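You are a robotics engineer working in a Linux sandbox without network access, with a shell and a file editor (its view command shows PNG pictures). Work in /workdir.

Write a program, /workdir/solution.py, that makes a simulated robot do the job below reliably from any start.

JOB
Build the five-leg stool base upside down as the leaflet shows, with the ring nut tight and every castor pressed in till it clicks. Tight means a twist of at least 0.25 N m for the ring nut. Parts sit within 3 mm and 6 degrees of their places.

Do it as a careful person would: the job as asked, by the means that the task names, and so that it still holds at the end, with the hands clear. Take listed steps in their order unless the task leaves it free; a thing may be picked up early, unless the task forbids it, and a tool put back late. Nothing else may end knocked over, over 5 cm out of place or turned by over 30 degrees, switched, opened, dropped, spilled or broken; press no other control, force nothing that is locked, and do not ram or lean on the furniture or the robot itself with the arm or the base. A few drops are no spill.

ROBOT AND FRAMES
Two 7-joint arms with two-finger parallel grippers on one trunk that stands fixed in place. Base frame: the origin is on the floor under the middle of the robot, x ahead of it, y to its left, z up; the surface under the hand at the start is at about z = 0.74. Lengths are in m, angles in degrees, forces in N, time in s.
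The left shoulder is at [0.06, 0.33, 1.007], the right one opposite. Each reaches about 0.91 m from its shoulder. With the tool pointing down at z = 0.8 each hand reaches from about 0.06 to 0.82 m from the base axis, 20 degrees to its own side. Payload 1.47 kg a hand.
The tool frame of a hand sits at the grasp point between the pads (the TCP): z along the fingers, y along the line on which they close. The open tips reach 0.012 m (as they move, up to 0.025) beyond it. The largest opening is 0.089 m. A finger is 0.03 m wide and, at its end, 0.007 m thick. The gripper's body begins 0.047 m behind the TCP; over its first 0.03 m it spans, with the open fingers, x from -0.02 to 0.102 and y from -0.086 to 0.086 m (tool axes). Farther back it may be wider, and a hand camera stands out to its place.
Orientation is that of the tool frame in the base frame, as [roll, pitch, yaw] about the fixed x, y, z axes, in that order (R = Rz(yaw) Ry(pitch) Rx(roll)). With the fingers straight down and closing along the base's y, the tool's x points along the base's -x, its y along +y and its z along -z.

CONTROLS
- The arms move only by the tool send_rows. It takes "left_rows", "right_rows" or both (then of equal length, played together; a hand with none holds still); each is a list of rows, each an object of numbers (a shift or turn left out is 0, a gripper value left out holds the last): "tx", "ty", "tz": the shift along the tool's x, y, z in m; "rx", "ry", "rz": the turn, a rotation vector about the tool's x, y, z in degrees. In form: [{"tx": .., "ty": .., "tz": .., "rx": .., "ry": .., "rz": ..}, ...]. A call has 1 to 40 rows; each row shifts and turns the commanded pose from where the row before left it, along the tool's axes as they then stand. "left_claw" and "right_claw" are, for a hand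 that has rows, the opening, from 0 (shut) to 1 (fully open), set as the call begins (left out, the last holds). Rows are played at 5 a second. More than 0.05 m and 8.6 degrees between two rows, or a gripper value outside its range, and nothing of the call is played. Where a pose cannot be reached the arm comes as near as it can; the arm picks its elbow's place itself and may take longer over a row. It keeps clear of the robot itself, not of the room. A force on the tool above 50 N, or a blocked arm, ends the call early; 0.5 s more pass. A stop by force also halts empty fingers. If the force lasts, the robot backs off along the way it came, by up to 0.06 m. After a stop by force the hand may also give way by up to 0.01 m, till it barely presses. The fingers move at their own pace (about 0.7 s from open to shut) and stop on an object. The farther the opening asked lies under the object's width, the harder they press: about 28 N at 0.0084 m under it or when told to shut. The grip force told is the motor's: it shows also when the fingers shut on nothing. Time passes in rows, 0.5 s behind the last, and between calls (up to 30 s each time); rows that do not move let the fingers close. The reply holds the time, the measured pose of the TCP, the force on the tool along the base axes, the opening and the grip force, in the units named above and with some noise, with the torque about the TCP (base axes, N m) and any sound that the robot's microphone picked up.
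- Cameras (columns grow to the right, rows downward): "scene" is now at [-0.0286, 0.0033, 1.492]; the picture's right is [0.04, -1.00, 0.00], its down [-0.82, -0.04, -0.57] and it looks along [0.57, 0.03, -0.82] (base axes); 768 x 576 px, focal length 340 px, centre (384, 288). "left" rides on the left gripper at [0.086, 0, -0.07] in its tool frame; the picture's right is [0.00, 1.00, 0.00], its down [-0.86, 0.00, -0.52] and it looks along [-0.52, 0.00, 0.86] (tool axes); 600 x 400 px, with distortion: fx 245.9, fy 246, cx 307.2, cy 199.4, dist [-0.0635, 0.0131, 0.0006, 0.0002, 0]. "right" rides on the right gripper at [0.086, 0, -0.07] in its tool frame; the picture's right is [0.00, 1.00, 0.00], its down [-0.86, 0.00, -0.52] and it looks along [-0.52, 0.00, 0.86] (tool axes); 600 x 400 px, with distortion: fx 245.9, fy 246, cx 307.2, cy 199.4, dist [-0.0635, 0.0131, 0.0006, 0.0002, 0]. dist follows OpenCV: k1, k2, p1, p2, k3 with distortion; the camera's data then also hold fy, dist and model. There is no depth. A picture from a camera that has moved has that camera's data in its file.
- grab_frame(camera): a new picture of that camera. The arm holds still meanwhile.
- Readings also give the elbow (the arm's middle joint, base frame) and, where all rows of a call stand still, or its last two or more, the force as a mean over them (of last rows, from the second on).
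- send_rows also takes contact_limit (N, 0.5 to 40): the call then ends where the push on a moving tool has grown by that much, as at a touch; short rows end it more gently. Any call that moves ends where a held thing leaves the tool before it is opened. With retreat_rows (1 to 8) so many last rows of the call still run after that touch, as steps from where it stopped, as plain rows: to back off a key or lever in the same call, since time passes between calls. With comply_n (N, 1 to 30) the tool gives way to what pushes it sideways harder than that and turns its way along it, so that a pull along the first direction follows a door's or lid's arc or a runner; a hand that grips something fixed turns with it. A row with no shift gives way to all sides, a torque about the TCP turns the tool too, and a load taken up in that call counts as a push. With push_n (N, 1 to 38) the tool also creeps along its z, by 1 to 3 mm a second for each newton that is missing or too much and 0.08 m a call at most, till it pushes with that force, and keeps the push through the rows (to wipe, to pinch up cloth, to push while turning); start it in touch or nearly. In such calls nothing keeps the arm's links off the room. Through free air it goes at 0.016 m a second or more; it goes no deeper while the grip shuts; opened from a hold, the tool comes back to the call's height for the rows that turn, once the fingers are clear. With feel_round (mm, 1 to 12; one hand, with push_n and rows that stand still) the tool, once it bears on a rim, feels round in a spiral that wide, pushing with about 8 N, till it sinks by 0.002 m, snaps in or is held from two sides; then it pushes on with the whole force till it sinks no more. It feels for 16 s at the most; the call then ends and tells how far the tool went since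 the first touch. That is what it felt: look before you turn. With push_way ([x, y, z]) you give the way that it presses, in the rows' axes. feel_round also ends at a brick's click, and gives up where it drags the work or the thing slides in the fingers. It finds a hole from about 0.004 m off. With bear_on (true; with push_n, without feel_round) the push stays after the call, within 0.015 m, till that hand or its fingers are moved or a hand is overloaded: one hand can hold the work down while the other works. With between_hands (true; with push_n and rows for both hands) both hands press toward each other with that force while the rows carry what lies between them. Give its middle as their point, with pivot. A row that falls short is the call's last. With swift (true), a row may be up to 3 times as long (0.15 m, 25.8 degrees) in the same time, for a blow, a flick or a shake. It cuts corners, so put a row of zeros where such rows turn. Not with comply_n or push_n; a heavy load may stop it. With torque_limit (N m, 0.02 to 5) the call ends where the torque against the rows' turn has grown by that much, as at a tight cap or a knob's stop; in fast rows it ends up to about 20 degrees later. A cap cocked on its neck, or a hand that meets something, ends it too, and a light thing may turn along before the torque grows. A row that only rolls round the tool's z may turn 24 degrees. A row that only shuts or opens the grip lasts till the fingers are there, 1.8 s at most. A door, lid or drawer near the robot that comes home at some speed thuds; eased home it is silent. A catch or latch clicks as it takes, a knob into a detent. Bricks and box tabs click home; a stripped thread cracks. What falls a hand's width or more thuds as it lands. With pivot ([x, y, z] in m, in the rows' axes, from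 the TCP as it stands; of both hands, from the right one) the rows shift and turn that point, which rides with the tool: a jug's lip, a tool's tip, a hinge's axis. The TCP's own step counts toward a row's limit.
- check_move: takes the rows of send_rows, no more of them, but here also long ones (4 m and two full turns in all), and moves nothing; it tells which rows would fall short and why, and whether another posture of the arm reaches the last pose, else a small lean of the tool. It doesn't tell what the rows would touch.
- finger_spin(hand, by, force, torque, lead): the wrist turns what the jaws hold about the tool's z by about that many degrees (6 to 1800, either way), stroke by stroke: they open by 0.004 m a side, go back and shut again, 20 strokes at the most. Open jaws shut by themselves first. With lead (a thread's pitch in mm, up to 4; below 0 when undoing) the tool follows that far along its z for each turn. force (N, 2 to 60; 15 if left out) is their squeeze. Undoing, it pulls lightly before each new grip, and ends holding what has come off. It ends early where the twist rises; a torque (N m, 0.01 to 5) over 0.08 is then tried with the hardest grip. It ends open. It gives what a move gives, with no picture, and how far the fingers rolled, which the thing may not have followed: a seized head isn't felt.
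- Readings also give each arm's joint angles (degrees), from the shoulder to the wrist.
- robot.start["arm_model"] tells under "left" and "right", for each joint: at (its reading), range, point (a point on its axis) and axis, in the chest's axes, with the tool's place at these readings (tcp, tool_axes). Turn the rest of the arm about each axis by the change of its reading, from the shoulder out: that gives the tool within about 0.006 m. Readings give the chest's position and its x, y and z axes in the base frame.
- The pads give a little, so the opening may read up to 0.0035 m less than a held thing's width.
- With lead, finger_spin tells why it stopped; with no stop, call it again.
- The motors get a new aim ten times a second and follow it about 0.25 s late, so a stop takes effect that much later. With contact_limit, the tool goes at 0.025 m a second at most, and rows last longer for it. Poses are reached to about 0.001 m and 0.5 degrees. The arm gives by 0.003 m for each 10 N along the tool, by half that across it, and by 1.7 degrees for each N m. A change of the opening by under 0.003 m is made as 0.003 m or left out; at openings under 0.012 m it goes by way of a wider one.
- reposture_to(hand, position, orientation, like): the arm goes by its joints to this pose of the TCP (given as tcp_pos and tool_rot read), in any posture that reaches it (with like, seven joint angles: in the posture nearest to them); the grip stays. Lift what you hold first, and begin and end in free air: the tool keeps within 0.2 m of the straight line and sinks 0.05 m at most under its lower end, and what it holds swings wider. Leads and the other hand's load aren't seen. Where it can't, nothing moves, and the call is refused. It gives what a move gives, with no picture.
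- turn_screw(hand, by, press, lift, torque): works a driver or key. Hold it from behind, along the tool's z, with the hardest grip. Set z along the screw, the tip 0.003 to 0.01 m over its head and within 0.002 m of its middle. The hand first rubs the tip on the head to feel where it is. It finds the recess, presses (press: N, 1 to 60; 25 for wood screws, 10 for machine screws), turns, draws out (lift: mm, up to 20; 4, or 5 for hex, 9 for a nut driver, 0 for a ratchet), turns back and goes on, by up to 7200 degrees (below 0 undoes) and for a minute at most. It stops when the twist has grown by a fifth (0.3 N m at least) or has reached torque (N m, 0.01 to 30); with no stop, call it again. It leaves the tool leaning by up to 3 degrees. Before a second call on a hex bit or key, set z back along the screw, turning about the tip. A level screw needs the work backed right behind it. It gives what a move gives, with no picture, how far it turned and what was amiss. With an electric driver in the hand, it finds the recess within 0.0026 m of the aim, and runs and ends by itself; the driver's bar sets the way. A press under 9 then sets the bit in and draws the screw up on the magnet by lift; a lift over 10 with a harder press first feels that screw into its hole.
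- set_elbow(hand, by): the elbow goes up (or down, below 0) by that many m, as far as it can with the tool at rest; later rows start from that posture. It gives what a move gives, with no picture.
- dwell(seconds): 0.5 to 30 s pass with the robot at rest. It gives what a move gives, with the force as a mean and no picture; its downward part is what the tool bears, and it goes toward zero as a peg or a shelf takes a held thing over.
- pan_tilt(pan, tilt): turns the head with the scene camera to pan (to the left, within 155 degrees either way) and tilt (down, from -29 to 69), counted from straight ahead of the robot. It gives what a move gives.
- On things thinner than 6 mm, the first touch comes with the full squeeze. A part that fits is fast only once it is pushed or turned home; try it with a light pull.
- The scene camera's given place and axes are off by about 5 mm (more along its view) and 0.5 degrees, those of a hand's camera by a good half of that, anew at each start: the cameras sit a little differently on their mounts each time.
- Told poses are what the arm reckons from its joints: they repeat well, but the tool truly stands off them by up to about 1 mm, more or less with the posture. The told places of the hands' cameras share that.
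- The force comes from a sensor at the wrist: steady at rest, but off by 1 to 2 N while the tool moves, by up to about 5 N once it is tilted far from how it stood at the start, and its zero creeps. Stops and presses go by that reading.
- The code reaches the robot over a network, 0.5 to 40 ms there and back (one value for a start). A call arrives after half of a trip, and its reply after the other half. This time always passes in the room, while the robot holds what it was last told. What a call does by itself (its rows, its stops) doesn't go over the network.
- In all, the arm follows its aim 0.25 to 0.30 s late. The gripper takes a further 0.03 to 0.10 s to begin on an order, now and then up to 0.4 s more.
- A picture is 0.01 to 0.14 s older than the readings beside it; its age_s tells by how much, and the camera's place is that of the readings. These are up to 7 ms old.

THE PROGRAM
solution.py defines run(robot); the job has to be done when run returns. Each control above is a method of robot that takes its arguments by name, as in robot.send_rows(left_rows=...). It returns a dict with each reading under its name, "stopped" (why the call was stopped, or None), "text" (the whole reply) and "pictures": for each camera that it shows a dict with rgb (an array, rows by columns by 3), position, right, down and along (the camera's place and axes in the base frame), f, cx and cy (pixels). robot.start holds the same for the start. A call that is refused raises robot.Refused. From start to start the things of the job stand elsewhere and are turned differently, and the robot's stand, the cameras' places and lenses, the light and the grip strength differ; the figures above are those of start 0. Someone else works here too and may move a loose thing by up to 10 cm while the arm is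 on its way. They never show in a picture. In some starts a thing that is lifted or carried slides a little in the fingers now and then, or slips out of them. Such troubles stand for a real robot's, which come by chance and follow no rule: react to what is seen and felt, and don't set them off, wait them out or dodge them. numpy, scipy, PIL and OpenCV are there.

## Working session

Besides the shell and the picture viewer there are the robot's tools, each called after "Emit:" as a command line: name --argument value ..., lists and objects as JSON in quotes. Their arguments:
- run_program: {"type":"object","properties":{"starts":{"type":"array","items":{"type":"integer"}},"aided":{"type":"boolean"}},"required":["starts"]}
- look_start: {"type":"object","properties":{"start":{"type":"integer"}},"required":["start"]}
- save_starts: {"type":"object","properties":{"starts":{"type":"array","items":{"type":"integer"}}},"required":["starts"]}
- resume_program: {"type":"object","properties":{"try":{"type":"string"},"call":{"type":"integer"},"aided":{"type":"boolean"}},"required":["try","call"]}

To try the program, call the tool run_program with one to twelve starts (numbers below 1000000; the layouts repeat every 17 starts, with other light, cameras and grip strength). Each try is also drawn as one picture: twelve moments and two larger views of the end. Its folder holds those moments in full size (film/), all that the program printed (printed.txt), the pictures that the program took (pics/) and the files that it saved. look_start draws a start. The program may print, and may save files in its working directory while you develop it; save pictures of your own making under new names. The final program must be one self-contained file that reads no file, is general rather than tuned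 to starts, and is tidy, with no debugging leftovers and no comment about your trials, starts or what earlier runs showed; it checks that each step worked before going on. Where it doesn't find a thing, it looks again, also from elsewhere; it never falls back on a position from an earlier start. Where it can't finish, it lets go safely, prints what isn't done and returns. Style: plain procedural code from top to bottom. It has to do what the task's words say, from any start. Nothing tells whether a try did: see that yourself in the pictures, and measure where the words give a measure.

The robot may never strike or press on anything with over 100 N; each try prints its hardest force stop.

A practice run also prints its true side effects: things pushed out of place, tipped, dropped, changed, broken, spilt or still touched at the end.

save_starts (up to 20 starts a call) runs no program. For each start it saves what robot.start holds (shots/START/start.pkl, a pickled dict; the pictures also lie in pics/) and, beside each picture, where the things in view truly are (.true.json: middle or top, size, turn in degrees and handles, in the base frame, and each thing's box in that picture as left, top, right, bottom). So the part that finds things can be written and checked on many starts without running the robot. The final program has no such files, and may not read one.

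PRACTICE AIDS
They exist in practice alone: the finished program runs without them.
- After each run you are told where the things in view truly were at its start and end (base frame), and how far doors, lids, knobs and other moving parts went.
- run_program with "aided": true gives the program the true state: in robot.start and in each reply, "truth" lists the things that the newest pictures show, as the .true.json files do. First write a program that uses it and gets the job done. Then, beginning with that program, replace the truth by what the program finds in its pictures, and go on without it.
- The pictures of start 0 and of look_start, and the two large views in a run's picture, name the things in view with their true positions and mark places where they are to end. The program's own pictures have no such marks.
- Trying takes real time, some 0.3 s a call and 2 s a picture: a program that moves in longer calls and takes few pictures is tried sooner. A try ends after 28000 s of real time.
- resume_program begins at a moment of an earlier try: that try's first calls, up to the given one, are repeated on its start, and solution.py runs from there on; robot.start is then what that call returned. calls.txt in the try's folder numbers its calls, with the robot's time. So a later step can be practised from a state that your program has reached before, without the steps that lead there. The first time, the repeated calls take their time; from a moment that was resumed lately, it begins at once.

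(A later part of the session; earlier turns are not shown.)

```bash
cd /workdir && cat src/j_job.py
```

```text
# ---------------------------------------------------------------- the survey

COUNTS = {"tray": 1, "board": 1, "hub": 1, "plate": 1, "nut": 1, "leg": 5, "insert": 5, "castor": 5}


def guess_room(view):
    """The table's front edge and the wall at its right, roughly, from the head's first picture."""
    xs, ys = np.arange(0.12, 1.2, 0.003), np.arange(-0.75, 0.8, 0.003)
    spots = pixels(view, apply(inverse(camera_of(view)), grid_of(xs, ys, ROOM["table"])))
    image = np.log(sample(view["rgb"].astype(np.float32), spots).mean(2) + 10)
    step = np.median(ndimage.gaussian_filter1d(image[:, (ys > -0.15) & (ys < 0.3)], 1, axis=0, order=1), axis=1)
    front = xs[(xs < 0.5) & (step >= min(0.08, step[xs < 0.5].max()))][-1]
    table = image[(xs > front + 0.02) & (xs < front + 0.75)]
    crease = np.median(ndimage.gaussian_filter1d(table, 2.5, order=2), axis=0)
    ROOM.update(front=front, wall=ys[np.argmax(crease * (ys < -0.42))] + 0.012,
                leaflet=shift(front + 0.44, 0.05, ROOM["table"]) @ turn(Y, 30))


def measure_room(volume):
    """The front edge, the wall and the leaflet, from the pictures of the whole table."""
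    edges = volume["paints"][PAINTS.index("edge"), 0]
    xs, ys = (low + VOXEL * np.arange(size) for low, size in zip(volume["low"], edges.shape))
    across = np.median(edges[:, (ys > -0.2) & (ys < 0.4)], 1) * (np.abs(xs - ROOM["front"]) < 0.03)
    along = np.median(edges[(xs > ROOM["front"]) & (xs < ROOM["front"] + 0.5)], 0) * (np.abs(ys - ROOM["wall"]) < 0.03)
    if across.max() > 40:
        ROOM["front"] = xs[across > across.max() / 2][-1] - 0.004
    if along.max() > 20:
        ROOM["wall"] = ys[along > along.max() / 2].mean() + 0.006
    frames = [frame for _, frame in guesses(volume, "leaflet") if frame[0, 3] > ROOM["front"] + 0.35]
    if frames:
        leaflet = {"kind": "leaflet", "pose": frames[0]}
        ROOM["leaflet"] = refit(leaflet, volume["views"], (10, 10, 1, 0.2, 1, 3), (16, 10, 6, 3))["pose"]


def note_parts(volume, *kinds):
    """Add the parts of these kinds that are still missing, as far as the pictures show them."""
    for kind in kinds:
        if len(parts_of(kind)) < COUNTS[kind]:
            ROOM["parts"] += find(volume, kind, COUNTS[kind] - len(parts_of(kind)), things_but())


def missing_kinds():
    return [kind for kind, count in COUNTS.items() if len(parts_of(kind)) < count]


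def look_for_missing(views):
    """Look more closely at one stretch of the table after another while parts are missing."""
    for x, y in ((0.1, ROOM["wall"] + 0.12), (0.38, ROOM["wall"] + 0.12), (0.42, -0.15), (0.1, -0.1),
                 (0.42, 0.45), (0.12, 0.5), (0.3, 0.15)):
        if missing_kinds():
            point = np.array([ROOM["front"] + x, y, ROOM["table"]])
            views = views + look_around(nearer_hand(point), point, 0.3, 3)
            note_parts(paint_volume(views, point[:2] - 0.22, point[:2] + 0.22), *missing_kinds())


def survey():
    """Find the room and the hub, learn from the hub how the cameras sit, then find the other parts."""
    for _ in range(4):
        ROOM["parts"] = []
        views = look_everywhere()
        volume = whole_table(views)
        measure_room(volume)
        note_parts(volume, "hub")
        del volume
        for hub in parts_of("hub"):
            close = [look_around(hand, middle_of(hub), 0.23, 4) for hand in HANDS]
            if all(pictures and calibrate(pictures, hub) for pictures in close):
                note_found(hub, level_fit(hub, close[0] + close[1], []))
                calibrate(views[-1:], hub)
                views += close[0] + close[1]
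                note_parts(whole_table(views), *COUNTS)
                look_for_missing(views)
                return
    raise Failed("the hub is not to be found")


# ---------------------------------------------------------------- the steps

def choose_site():
    """Where to build: clear of other things, on the table, and with every socket in easy reach."""
    sites = np.array([shift(x, y, ROOM["table"]) @ turn(Z, yaw) for x in ROOM["front"] + np.arange(0.16, 0.32, 0.01)
                      for y in np.arange(-0.08, 0.2, 0.01) for yaw in range(0, 72, 6)])
    points = apply(sites, np.array([(seat @ shift(x, 0, 0.008))[:3, 3] for seat in LEG_SEATS
                                    for x in np.linspace(0.02, 0.2024, 10)]))
    sockets = points[:, 9::10]

    def short(values, least, scale):
        return (np.maximum(0, least - values) / scale) ** 2

    cost = short(gap_to(parts_of(*BOARDS), points).min(1), 0.034, 0.005)
    cost += short(sockets[..., 0].min(1), ROOM["front"] + 0.005, 0.012)
    cost += short(room_gap(sockets + 0.12 * Z).min(1), 0.11, 0.025)
    for part in parts_of("plate", "nut", "insert", "castor"):
        cost += np.minimum(8, short(gap_to([part], points, 0.05).min(1), 0.045, 0.008))
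    cost += short(gap_to(parts_of("leg"), sites[:, :3, 3] + 0.01 * Z, 0.1), 0.09, 0.005)
    reaches = [length((sockets - shoulder(hand))[..., :2]) for hand in HANDS]
    left, right = (short(0.66, reach, 0.08) + short(0.76, reach, 0.02) + short(reach, 0.34, 0.06) for reach in reaches)
    cost += np.minimum(left + 1.5, right).sum(1)
    best = np.argsort(cost)[:180:3]
    seats = (sites[best, None] @ np.array(LEG_SEATS) @ CASTOR_SEAT).reshape(-1, 4, 4)
    pressing = efforts(seats, PRESSING, parts_of(*BOARDS)).min((0, 2)).reshape(-1, 5)
    return sites[best[np.argmin(cost[best] + np.minimum(pressing, 50).sum(1))]]


def persist(step, part):
    """Do a step with a part, and try again after a mishap."""
    for attempt in range(7):
        try:
            if attempt:
                recover(part, attempt in (2, 5))
            return step(part)
        except Failed as trouble:
            print(f"Trouble: {trouble}.")
            part["mishaps"] += 1
    raise Failed(f"the {part['kind']} could not be fitted")


def next_part(kind):
    """The loose part of this kind that is easiest to take; legs that lie in the way come first."""
    if len(parts_of(kind)) == COUNTS[kind] == 1:
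        return parts_of(kind)[0]
    if not parts_of(kind, state="loose"):
        note_parts(whole_table(look_everywhere()), kind)
        look_for_missing([])
    loose, ghosts = parts_of(kind, state="loose"), [{"kind": "leg", "pose": pose_of(slot)} for slot in free_slots()]
    require(loose, f"no {kind} is to be found")

    def trouble(part):
        skin = apply(part["pose"], MODELS[kind]["skin"][:200])
        return min(ease_of(part), 20) + 200 * gap_to(ghosts, skin, 0.03).min()

    return min(loose, key=trouble) if loose[1:] else loose[0]


def free_slots():
    hub = parts_of("hub")[0]
    slots = [place_at(seat, hub) for seat in LEG_SEATS]
    return [slot for slot in slots if all(leg["kind"] != "leg" or turn_between(leg["pose"], pose_of(slot)) > 30
                                          for leg in riders_of(hub))]


def leg_for(part):
    """The leg for an insert or castor: where it stands already, else the farthest, or after a mishap the nearest."""
    def rank(leg):
        socket = (leg["pose"] @ SOCKET)[:3, 3]
        reach = length(socket - shoulder("right"))
        return length((part["pose"][:3, 3] - socket)[:2]) > 0.012, reach if part["mishaps"] else -reach

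    free = [leg for leg in parts_of("leg") if all(rider["kind"] != part["kind"] for rider in riders_of(leg))]
    return min(free, key=rank)


def any_way_round(seat, base):
    return [place_at(seat @ turn(Z, angle), base) for angle in ROUND]


def height_over_seat(hand, part, place):
    """How far a part that was let go stands over its seat, by the pictures; inf where they don't show it."""
    views = [look(hand)]
    for _ in range(2):
        fits = []
        for height in (0, 0.005, 0.01):
            part["pose"] = shift(z=height) @ pose_of(place)
            fits.append(fit_together(place["base"], views, (part, (0.3, 0.3, 3, 0.3, 0.3, 1.5)))["riders"][-1])
        fit = max(fits, key=lambda fit: fit["share"])
        if fit["share"] > (0.48 if part["kind"] == "insert" else 0.33):
            height = fit["pose"][2, 3] - pose_of(place)[2, 3]
            part["pose"] = shift(z=height) @ pose_of(place)
            return height
        views = look_around(hand, pose_of(place)[:3, 3], 0.24, 2) or views
    part["pose"] = pose_of(place)
    return np.inf


def seat_under(part, places, height):
    """The place, if any, at which the part already stands, up to height over it."""
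    def holds(place):
        miss = (part["pose"] - pose_of(place))[:3, 3]
        in_line = length(miss[:2]) < 0.005 and turn_between(part["pose"], pose_of(place)) < 10
        return in_line and -0.015 < miss[2] < height

    return next(filter(holds, places), None)


def note_built(part, place):
    part.update(pose=pose_of(place), base=place["base"], seat=place["seat"], state="built", firm=True)


def set_hub(hub):
    site = choose_site()
    put(*bring(hub, [place_at(site @ turn(Z, 72 * k)) for k in range(5)]))
    require(length((hub["pose"] - site)[:3, 3]) < 0.01, "the hub is not at its place")


def drop_in(part, seats, allowed, beyond):
    """Lower a part till it is so far beyond one of its seats, let go, and see that it lies there; returns the seat."""
    place = seat_under(part, seats, allowed)
    if not place:
        goals = [{**seat, "seat": seat["seat"] @ shift(z=max(0, -beyond))} for seat in seats]
        hand, goal = bring(part, goals)
        line_up(hand, goal)
        require(lower(hand, goal, max(0, beyond)) < 0.006, f"the {part['kind']} did not go in")
        let_go(hand)
        place = next(seat for seat, above in zip(seats, goals) if above is goal)
        require(height_over_seat(hand, part, place) < allowed, f"the {part['kind']} does not lie in its place")
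    return place


def fit_leg(leg):
    def gap(slot, things):
        return gap_to(things, apply(pose_of(slot), MODELS["leg"]["skin"][:400])).min()

    others = without(loose_parts(), leg)
    while all(gap(slot, others) < 0.006 for slot in free_slots()):
        put_aside(min(others, key=lambda thing: gap(free_slots()[0], [thing])))
    note_built(leg, drop_in(leg, [slot for slot in free_slots() if gap(slot, others) >= 0.006], 0.003, 0.004))


def fit_plate(plate):
    note_built(plate, drop_in(plate, any_way_round(shift(z=0.046), parts_of("hub")[0]), 0.004, 0.004))


def start_nut(nut):
    note_built(nut, drop_in(nut, any_way_round(shift(z=0.068), parts_of("hub")[0]), 0.004, 0.001))


def steady(legs, degrees, hands, room=0.0):
    """Shut a hand round the outer half of one of these legs, swinging it in its slot; returns that hand.

    Room may be left round the hub's axis for the other hand.
    """
    swung = shift(0.015) @ turn(Z, degrees) @ shift(-0.015)
    grasps = [{**grasp, "open": grasp["open"] + 0.016} for grasp in GRASPS["leg"] if grasp["use"] == "carry"]
    cost = efforts([leg["pose"] @ swung for leg in legs], grasps, things_but(*legs))
    cost[[hand not in hands for hand in HANDS]] = np.inf
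    hand_and_wrist = np.vstack([hand_points(0.03), [(-0.05, 0, -0.3), (0.05, 0, -0.3)]])
    for k, grasp in enumerate(grasps):
        points = apply(LEG_SEATS[0] @ grasp["pose"], hand_and_wrist)
        cost[..., k] -= 2 * grasp["cost"]
        if length(points[points[:, 2] > 0.085, :2]).min() < room or grasp["pose"][0, 3] < 0.09:
            cost[..., k] = np.inf
    for side, which, best in zip(*np.unravel_index(np.argsort(cost, None)[:6], cost.shape)):
        hand, leg, grasp = HANDS[side], legs[which], grasps[best]
        if np.isfinite(cost[side, which, best]) and approach(hand, leg["pose"] @ swung @ grasp["pose"], grasp["open"]):
            require(see(leg, [look(hand)]), "a leg is not where it was")
            close_in(hand, leg["pose"] @ swung @ grasp["pose"])
            require(opening(hand) > 0.02, "the leg was not gripped")
            move(leg, leg["pose"] @ swung)
            return hand
    raise Failed("a leg cannot be held")


def screw_nut(nut):
    """One hand holds a leg at the end of its play while the other turns the nut down till it is tight."""
    hub, hand = nut["base"], nearer_hand(nut["pose"][:3, 3])
    legs = [leg for leg in parts_of("leg") if leg["pose"][1, 0] * ROBOT["arm"][hand]["side"] > 0.2]
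    helper = steady(legs, 2.2, [other(hand)], 0.125)
    depth = GRASPS["nut"][0]["pose"][2, 3]
    heading = heading_of(hub["pose"][:3, 3] - shoulder(hand)) + 120

    def start(rise):
        return downward((*hub["pose"][:2, 3], nut["pose"][2, 3] + depth + rise), heading)

    set_opening(hand, 0.07)
    go(hand, start(0.06), start(0))
    close_in(hand, start(0))
    for _ in range(16):
        require(abs(opening(hand) - 0.055) < 0.004, "the nut was not gripped")
        before = tool(hand)[2, 3]
        stopped = play(hand, [{"rz": 6}] * 40, push_n=2, torque_limit=0.2)
        nut["pose"] = shift(z=tool(hand)[2, 3] - before) @ nut["pose"]
        if stopped and twist_up(hand):
            break
        set_opening(hand, 0.07)
        wound_back = postures_for(hand, start(0)[None], near=joints(hand))[0][0]
        require(swing(hand, start(0), wound_back), "the wrist is stuck")
        set_opening(hand, 0)
    else:
        raise Failed("the nut does not get tight")
    back_off(hand, 0.07)
    back_off(helper, 0.055)
    require(height_over_seat(hand, nut, place_at(shift(z=0.062), hub)) < 0.003, "the nut is not down on the plate")


def twist_up(hand):
    """Turn on in small steps till the wrist keeps a twist well over the one asked for."""
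    twists = []
    for _ in range(10):
        play(hand, [{"rz": 1}] * 2 + [{}] * 3)
        twists.append(reading(hand, "wrist_torque")[2])
        if min(twists[-2:]) > 0.4 and twists[1:]:
            return True
    return False


def fit_insert(insert):
    """Let an insert drop into its socket, and press it down if it stays high."""
    place = drop_in(insert, any_way_round(INSERT_SEAT, leg_for(insert)), 0.013, -0.01)
    if (insert["pose"] - pose_of(place))[2, 3] > 0.0025:
        height = tamp(insert, pose_of(place)[:3, 3] + 0.0311 * Z, 8)
        require(-0.003 < height < 0.0035, "the insert is not down in its socket")
    note_built(insert, place)


def check_inserts(castor):
    """An insert can come out with a castor that did not go in: see that it is in its socket, or fit it anew."""
    for leg in parts_of("leg"):
        for insert in riders_of(leg) if leg["doubted"] else []:
            insert.update(state="loose", base=None)
        leg["doubted"] = False
    for insert in parts_of("insert", state="loose"):
        if length(middle_of(castor) - middle_of(insert)) < 0.07:
            put_aside(castor)
        hunt(insert)
        fit_insert(insert)


SWIVELS = np.arange(-180, 181, 15)


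def swivel_efforts(castor, seat):
    """For each hand, swivel and grasp: the effort of turning a castor in its socket till it trails outward."""
    cost = efforts([pose_of(seat) @ turn(Z, angle) for angle in SWIVELS], PRESSING, things_but(castor))
    for half in (cost[:, 12:], cost[:, 12::-1]):
        half[:] = np.maximum.accumulate(half, axis=1)
    return cost + np.abs(SWIVELS)[:, None] / 90


def turn_outward(castor, seat):
    """Grip a castor that stands in its socket, and turn it outward as far as the arm goes; returns the hand."""
    angle = heading_of((inverse(pose_of(seat)) @ castor["pose"])[:3, 0])
    castor.update(pose=pose_of(seat) @ shift(z=0.0015) @ turn(Z, angle), firm=True)
    cost = swivel_efforts(castor, seat)[:, np.abs(SWIVELS - angle).argmin()]
    for side, best in zip(*np.unravel_index(np.argsort(cost, None)[:4], cost.shape)):
        hand = HANDS[side]
        if np.isfinite(cost[side, best]) and grip(hand, castor, PRESSING[best]):
            rest = heading_of((inverse(tool(hand) @ castor["in_hand"]) @ pose_of(seat))[:3, 0])
            rest, count = (rest + angle + 180) % 360 - 180 - angle, int(abs(angle) / 6) + 2
            row = dict(zip(("rx", "ry", "rz"), (tool(hand)[2, :3] * rest / count).tolist()))
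            play(hand, [row] * count + [{}], pivot=castor["in_hand"][:3, 3].tolist())
            return hand
    raise Failed("the castor cannot be gripped in its socket")


def swivel(castor, seat):
    """Turn a castor in its socket, grip by grip, till it trails outward; returns the hand that holds it."""
    for _ in range(3):
        hand = turn_outward(castor, seat)
        if turn_between(tool(hand) @ castor["in_hand"], pose_of(seat)) < 5:
            return hand
        let_go(hand)
    raise Failed("the castor did not turn")


def press_home(hand, castor, seat, stands):
    """Press a castor down till it clicks: in the grip or, if it stands by itself, also with the fingertips."""
    bear_down(hand, 27)
    require(clicked() or stands, "the castor did not click")
    let_go(hand)
    castor["pose"] = pose_of(seat)
    if not clicked():
        tamp(castor, (pose_of(seat) @ WHEEL)[:3, 3] + 0.025 * Z, 36)
    require(clicked(), "the castor did not click")


def fit_castor(castor):
    """Stand a castor in its socket, turn it to trail outward if it doesn't, and press it till it clicks."""
    if not castor["firm"] and not castor["stops"]:
        hunt(castor)
    leg = leg_for(castor)
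    seat = place_at(CASTOR_SEAT, leg)
    goals = [seat] + [place_at(CASTOR_SEAT @ turn(Z, angle), leg, STOP_COST + cost, ("fit", "carry"))
                      for angle, cost in zip(SWIVELS, swivel_efforts(castor, seat).min((0, 2))) if np.isfinite(cost)]
    stands, ROBOT["heard"] = bool(seat_under(castor, goals[1:], 0.01)), ""
    if not stands:
        check_inserts(castor)
        hand, place = bring(castor, goals)
        line_up(hand, place)
        leg["doubted"] = True
        height = lower(hand, place, 0.003)
        require(clicked() or -0.0012 < height < 0.018, "the castor is not in its socket")
        stands = not clicked() and (place is not seat or height > 0.01)
        if stands:
            let_go(hand)
    if stands:
        hand = swivel(castor, seat)
    press_home(hand, castor, seat, stands or castor["mishaps"] > 2)
    leg["doubted"] = False
    note_built(castor, seat)


def crooked_legs(hub):
    """The legs that have swung in their slots, each with the degrees by which it has."""
    centre = hub["pose"][:3, 3] + 0.03 * Z
    views = look_around(nearer_hand(centre), centre, 0.31, 4)
    for leg in parts_of("leg"):
        move(leg, hub["pose"] @ leg["seat"])
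    require(see(hub, views), "the stool is not where it was")
    crooked = []
    for leg, fit in zip(riders_of(hub), fit_together(hub, views)["riders"]):
        if leg["kind"] == "leg":
            require(fit["share"] > 0.25, "a leg does not show in its slot")
            crooked.append((leg, heading_of((inverse(leg["pose"]) @ fit["pose"])[:3, 0])))
            move(leg, fit["pose"])
    return [(leg, degrees) for leg, degrees in crooked if abs(degrees) > 0.8]


def straighten_legs(hub):
    """The legs have some play in their slots: bring those that have swung back to the middle of it."""
    for _ in range(3):
        crooked = crooked_legs(hub)
        if not crooked:
            return
        for leg, degrees in crooked:
            back_off(steady([leg], -degrees, HANDS), 0.055)


# ---------------------------------------------------------------- the job

STEPS = ([(set_hub, "hub")] + [(fit_leg, "leg")] * 5 + [(fit_plate, "plate"), (start_nut, "nut"), (screw_nut, "nut")]
         + [(straighten_legs, "hub")] + [(fit_insert, "insert")] * 5 + [(fit_castor, "castor")] * 5
         + [(straighten_legs, "hub")])


def begin(robot):
    ROBOT.update(link=robot, now=robot.start, mount={camera: np.eye(4) for camera in (*HANDS, "scene")})
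    learn_arms(robot.start)
    guess_room(make_view("scene", robot.start["pictures"]["scene"]))
    travel("left", rest_pose("left"))
    park("right")
    park("left")


def finish():
    """Gently set down whatever is still held, and bring both hands clear."""
    draw_back()
    for hand in list(ROBOT["held"]):
        glide(hand, shift(z=ROOM["table"] - tool(hand)[2, 3]) @ tool(hand), step=0.005, contact_limit=4)
        let_go(hand)
    for hand in HANDS:
        travel(hand, rest_pose(hand))


def run(robot):
    to_do = list(STEPS)
    try:
        begin(robot)
        survey()
        while to_do:
            step, kind = to_do[0]
            persist(step, next_part(kind))
            to_do.pop(0)
        print("The stool base is built.")
    except (Failed, ValueError, IndexError) as trouble:
        print(f"Stopped: {trouble}. Not done: {', '.join(step.__name__.replace('_', ' ') for step, _ in to_do)}.")
    try:
        finish()
    except Failed as trouble:
        print(f"The hands are not clear: {trouble}.")
```

```bash
cd /workdir && cat t51.py; cat runs/031_start193/printed.txt | tail -30; cat stub.py; cat dev_common.py
```

```text
from off import *
import sys
ck=sys.argv[1]; kind=sys.argv[2]; N=int(sys.argv[3]); rng=np.random.default_rng(int(sys.argv[4]))
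n,room,rob,now=pickle.load(open(sorted(glob.glob(ck))[-1],'rb')); ROOM.update(room); ROBOT.update(rob); ROBOT['now']=now
part=parts_of(kind,state='loose')[0]; hub=parts_of('hub')[0]
lies={'insert':{'down':turn(Y,180),'lying':turn(Y,81.5)},'leg':{'down':turn(X,180)@turn(Y,1.8),'side+':turn(X,90),'side-':turn(X,-90)},'nut':{'edge':turn(Y,90),'down':turn(Y,180)},
 'castor':{str(p):turn(Y,p) for p in (-125,-92,55,120,170)}|{'side':turn(X,90)}}[kind]
if len(sys.argv)>5: lies={k:lies[k] for k in sys.argv[5:]}
for name,lie in lies.items():
    out=[]
    while len(out)<N:
        spot=(ROOM['front']+rng.uniform(.05,.42),rng.uniform(-.4,.5) if kind!='leg' else rng.uniform(0,.55))
        T=grounded(kind,shift(*spot)@turn(Z,rng.uniform(0,360))@resting(kind,lie@turn(Z,rng.uniform(0,360)*(kind in('insert','nut'))),.74))
        body=apply(T,MODELS[kind]['skin'][:300])
        if gap_to(without(things_but(part),*parts_of(*BOARDS)),body).min()<0.003 or np.ptp(floor_under(body))>0 or room_gap(body+.02*Z).min()<0.01 or sunk(kind,T,things_but(part)) or body[:,0].min()<ROOM['front']: continue
        part['pose']=T
        if kind=='insert': goals=any_way_round(INSERT_SEAT@shift(z=0.01), leg_for(part))
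        if kind=='leg': goals=free_slots()
        if kind=='nut': goals=any_way_round(shift(z=0.068),hub)
        if kind=='castor':
            seat=place_at(CASTOR_SEAT,leg_for(part)); goals=[seat]+[place_at(CASTOR_SEAT@turn(Z,a),seat['base'],STOP_COST+c,('fit','carry')) for a,c in zip(SWIVELS,swivel_efforts(part,seat).min((0,2))) if np.isfinite(c)]
        r=plan(part,goals)
        out.append(f"{np.round(spot,2).tolist()}:"+('NONE' if r is None else r[1]['use']))
    print(kind,name,*out,flush=True)
Trouble: the hub did not come up with the hand.
Trouble: the leg did not come up with the hand.
Trouble: the insert was not gripped well.
Trouble: the castor did not come up with the hand.
Trouble: the insert is out of reach.
Trouble: the insert is out of reach.
Trouble: the insert is out of reach.
Trouble: the insert is out of reach.
Trouble: the insert is out of reach.
Stopped: the insert could not be fitted. Not done: fit insert, fit castor, fit castor, fit castor, fit castor, fit castor, straighten legs.
SRC='/workdir/src'
exec(open('/workdir/dev_common.py').read())
import pickle, json, glob, sys, time, os, traceback
for f in sorted(glob.glob(SRC+'/[a-z]_*.py')): exec(compile(open(f).read(),f,'exec'))
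DEV={'calls':0,'pics':0,'log':open('dev.txt','w',1),'t0':time.time()}
def dlog(*a): print(f"[{DEV['calls']} t{ROBOT['now']['t']:.0f}]",*a,file=DEV['log'])
def r1(x,k=1000): return np.round(np.asarray(x)*k,1).tolist()
def six(T): return r1(T[:3,3])+r1(Rotation.from_matrix(T[:3,:3]).as_rotvec(degrees=True),1)
def dsix(A,B): return r1(B[:3,3]-A[:3,3])+r1(Rotation.from_matrix(B[:3,:3]@A[:3,:3].T).as_rotvec(degrees=True),1)
_command=command
def command(name,**a):
    DEV['calls']+=1
    if ROBOT['now']['t']>3600: raise RuntimeError('too long')
    try: r=_command(name,**a)
    except Failed as e: dlog('    REFUSED',name,str(e)[:200]); raise
    if name=='grab_frame':
        DEV['pic']=r['pictures'][a['camera']]; DEV['truth']=r.get('truth'); return r
    h=a.get('hand') or ('left' if 'left_rows' in a else 'right')
    extra={k:(np.round(v,2).tolist()) for k,v in a.items() if not k.endswith('rows') and k not in('hand','like','position','orientation')}
    txt=' | '.join(l for l in r['text'].split('\n') if not l.startswith(('left','right','t:','chest','head ')))
    if DEV.get('verbose') and a.get(h+'_rows',[{}])[0] and r['%s_contact_force'%h][2]>3 or r.get('stopped') or name not in('send_rows','reposture_to') or any(k in a for k in('contact_limit','push_n','comply_n','torque_limit')) or 'heard' in r['text'] or 'short' in txt:
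        dlog('     ',name if name!='send_rows' else '',h,extra,'F',r1(reading(h,'contact_force'),1),'w',r1(opening(h)),'z',r1(tool(h)[2,3]),'Tz',reading(h,'wrist_torque')[2],txt[:200])
    if name=='reposture_to':
        d=np.abs(np.array(a['like'])-reading(h,'joint angles')).max()
        if d>8: dlog('      POSTURE off by',round(d),h,r1(a['like'],1),r1(reading(h,'joint angles'),1))
    return r
_make_view=make_view
def make_view(camera,picture):
    v=_make_view(camera,picture); v['call']=DEV['calls']; return v
def gam(rgb,g=0.7): return (255*(rgb[:,:,::-1]/255.)**g).astype(np.uint8)
def shot(view,parts,name='',s=1.5):
    im=cv2.resize(gam(view['rgb']),None,fx=s,fy=s,interpolation=cv2.INTER_CUBIC); cam=camera_of(view)
    for k,part in enumerate(parts):
        T=inverse(cam)@part['pose']; pts,_=seen_edges(view,part['kind'],T,[p for p in parts if p is not part])
        for u in (pixels(view,apply(T,pts))+.5)*s-.5: cv2.circle(im,(int(u[0]*8),int(u[1]*8)),6,((0,0,255),(0,255,0),(255,0,0))[min(k,2)],-1,cv2.LINE_AA,3)
    cv2.putText(im,f"{view['call']} {name}",(5,20),0,.7,(0,255,255),2); cv2.imwrite(f"o{view['call']:04d}{name}.jpg",im)
def slim(v): return {k:x for k,x in v.items() if k not in('paints','slopes')}
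def fat(v):
    smooth=cv2.GaussianBlur(v['rgb'].astype(np.float32),(0,0),0.7); v['slopes']=[np.rint(cv2.Sobel(smooth,cv2.CV_32F,dx,1-dx,scale=2)).astype(np.int16) for dx in (1,0)]; return v
def state(): return (DEV['calls'],ROOM,{k:ROBOT[k] for k in ROBOT if k not in('link','now')},{k:x for k,x in ROBOT['now'].items() if k not in('pictures','truth')})
def checkpoint(name): pickle.dump(state(),open(f'ck_{name}.pkl','wb'))
def restore(robot,path):
    n,room,rob,_=pickle.load(open(path,'rb')); DEV['calls']=n; ROOM.update(room); ROBOT.update(rob); ROBOT['link']=robot; ROBOT['now']=robot.start
def case(name,part,views): pickle.dump((state(),[k for k,p in enumerate(ROOM['parts']) if p is part],[slim(v) for v in views]),open(f"c{DEV['calls']:04d}{name}.pkl",'wb'))
_refit=refit
def refit(*a,**k):
    r=_refit(*a,**k); DEV['shares'].append(round(float(r["share"]),2)); DEV['last']=r; return r
DEV['shares']=[]
_see=see
def see(part,views,*a,**k):
    DEV['shares']=[]; T=part['pose']; case('see',part,views[:4]); ok=_see(part,views,*a,**k)
    dlog('    see',part['kind'],ok,DEV['shares'][:8],dsix(T,part['pose']))
    if views: shot(views[0],[part]+riders_of(part)+[p for p in ROBOT['held'].values() if p is not part],'see')
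    return ok
_see_held=see_held
def see_held(hand,view):
    DEV['shares']=[]; p=ROBOT['held'][hand]; T=p['gripped']; case('held',p,[view])
    try: return _see_held(hand,view)
    finally: dlog('    held',p['kind'],DEV['shares'][:1],max(DEV['shares']),dsix(T,p['in_hand']),'w',r1(opening(hand))); shot(view,[p],'held')
_hos=height_over_seat
def height_over_seat(hand,part,place):
    DEV['shares']=[]; r=_hos(hand,part,place); dlog('    height',part['kind'],r1(r),DEV['shares'],round(DEV['last']['riders'][-1]['share'],2)); return r
_grip=grip
def grip(hand,part,grasp):
    T=part['pose']@grasp['pose']; dlog('  grip',hand,part['kind'],r1(part['pose'][:3,3]),r1(part['pose'][2,:3],1),grasp['use'],'cost %.1f lean %.0f w %.0f'%(grasp['cost'],angle_between(T[:3,2],-Z),1000*grasp['width'])); r=_grip(hand,part,grasp); dlog('    gripped',r,'w',r1(opening(hand))); return r
_line_up=line_up
def line_up(hand,place):
    T=tool_over(hand,place,0); dlog('  line_up',(place['base'] or {}).get('kind'),r1(pose_of(place)[:3,3]),'lean %.0f cost %.1f'%(angle_between(T[:3,2],-Z),place['cost'])); r=_line_up(hand,place); dlog("    offset",r1(offset_from(hand,place))); return r
_lower=lower
def lower(hand,place,*a):
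    try: return _lower(hand,place,*a)
    finally:
        dlog('    lowered',r1(offset_from(hand,place)))
        if ROBOT['held'][hand]['kind']=='castor': case('low',ROBOT['held'][hand],[look(hand)])
_ff=full_fit
def full_fit(guess,views,things):
    r=_ff(guess,views,things)
    if any(guess is p for p in ROOM['parts']):
        case('hunt',guess,views); dlog('    fit',guess['kind'],len(views),round(float(r['share']),2),r1(r['pose'][2,:3],1),r.get('firm',''))
        if guess['kind']=='castor': shot(views[0],[r],'hunt')
    return r
_tamp=tamp
def tamp(part,top,force):
    r=_tamp(part,top,force); dlog('    tamp',part['kind'],r1(r)); return r
_ph=press_home
def press_home(hand,castor,seat,*a):
    dlog('  press',r1(offset_from(hand,seat)),'turn',dsix(pose_of(seat),tool(hand)@castor['in_hand'])[3:]); DEV['verbose']=True
    try: _ph(hand,castor,seat,*a)
    finally: DEV['verbose']=False
def traced(name):
    f=globals()[name]
    def g(*a,**k):
        if name[:4] in('fit_','set_','star','scre','stra'): checkpoint(f"{DEV['calls']:04d}{name}")
        dlog(name.upper(),*[x['kind'] for x in a if isinstance(x,dict) and 'kind' in x],'real %.0f cpu %.0f'%(time.time()-DEV['t0'],time.process_time()))
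        try: return f(*a,**k)
        except Failed as e: dlog('FAILED',name,e); raise
    globals()[name]=g
for name in 'survey set_hub fit_leg fit_plate start_nut screw_nut straighten_legs fit_insert fit_castor recover hunt make_room put_aside steady swivel look_again find_stool finish'.split():
    if name in globals(): traced(name)
STEPS=[(globals()[f.__name__],k) for f,k in STEPS]
_survey=survey
def survey():
    _survey(); dlog('room',r1([ROOM['front'],ROOM['wall']]),six(ROOM['leaflet']),[six(m) for m in ROBOT['mount'].values()])
    for k in COUNTS: dlog('  ',k,*[f"{r1(middle_of(p))}/{p['share']:.2f}{'F'*p['firm']}" for p in parts_of(k)])
_crooked=crooked_legs
def crooked_legs(hub):
    r=_crooked(hub); dlog('    stool',[dsix(hub['pose']@l['seat'],l['pose'])[5] for l in parts_of('leg')],[round(float(f["share"]),2) for f in DEV['last']['riders']]); return r
_put=put
def put(hand,place):
    T=tool_over(hand,place,0); dlog('  put',r1(pose_of(place)[:3,3]),r1(pose_of(place)[2,:3],1),'lean %.0f cost %.1f'%(angle_between(T[:3,2],-Z),place['cost']),place['giver'] or ''); _put(hand,place)
_nf=note_found
def note_found(part,fit): dlog('    found',part['kind'],round(fit['share'],2),dsix(part['pose'],fit['pose']),fit.get('firm')); _nf(part,fit)
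_twist=twist_up
def twist_up(hand):
    r=_twist(hand); dlog('    twist_up',r,reading(hand,'wrist_torque'),reading(other(hand),'contact_force')); return r
_run=run
def run(robot):
    try: _run(robot)
    except Exception: dlog(traceback.format_exc()); print(traceback.format_exc()[-400:])
    import resource; dlog('END real %.0f cpu %.0f mem %d'%(time.time()-DEV['t0'],time.process_time(),resource.getrusage(0).ru_maxrss//1024))
```

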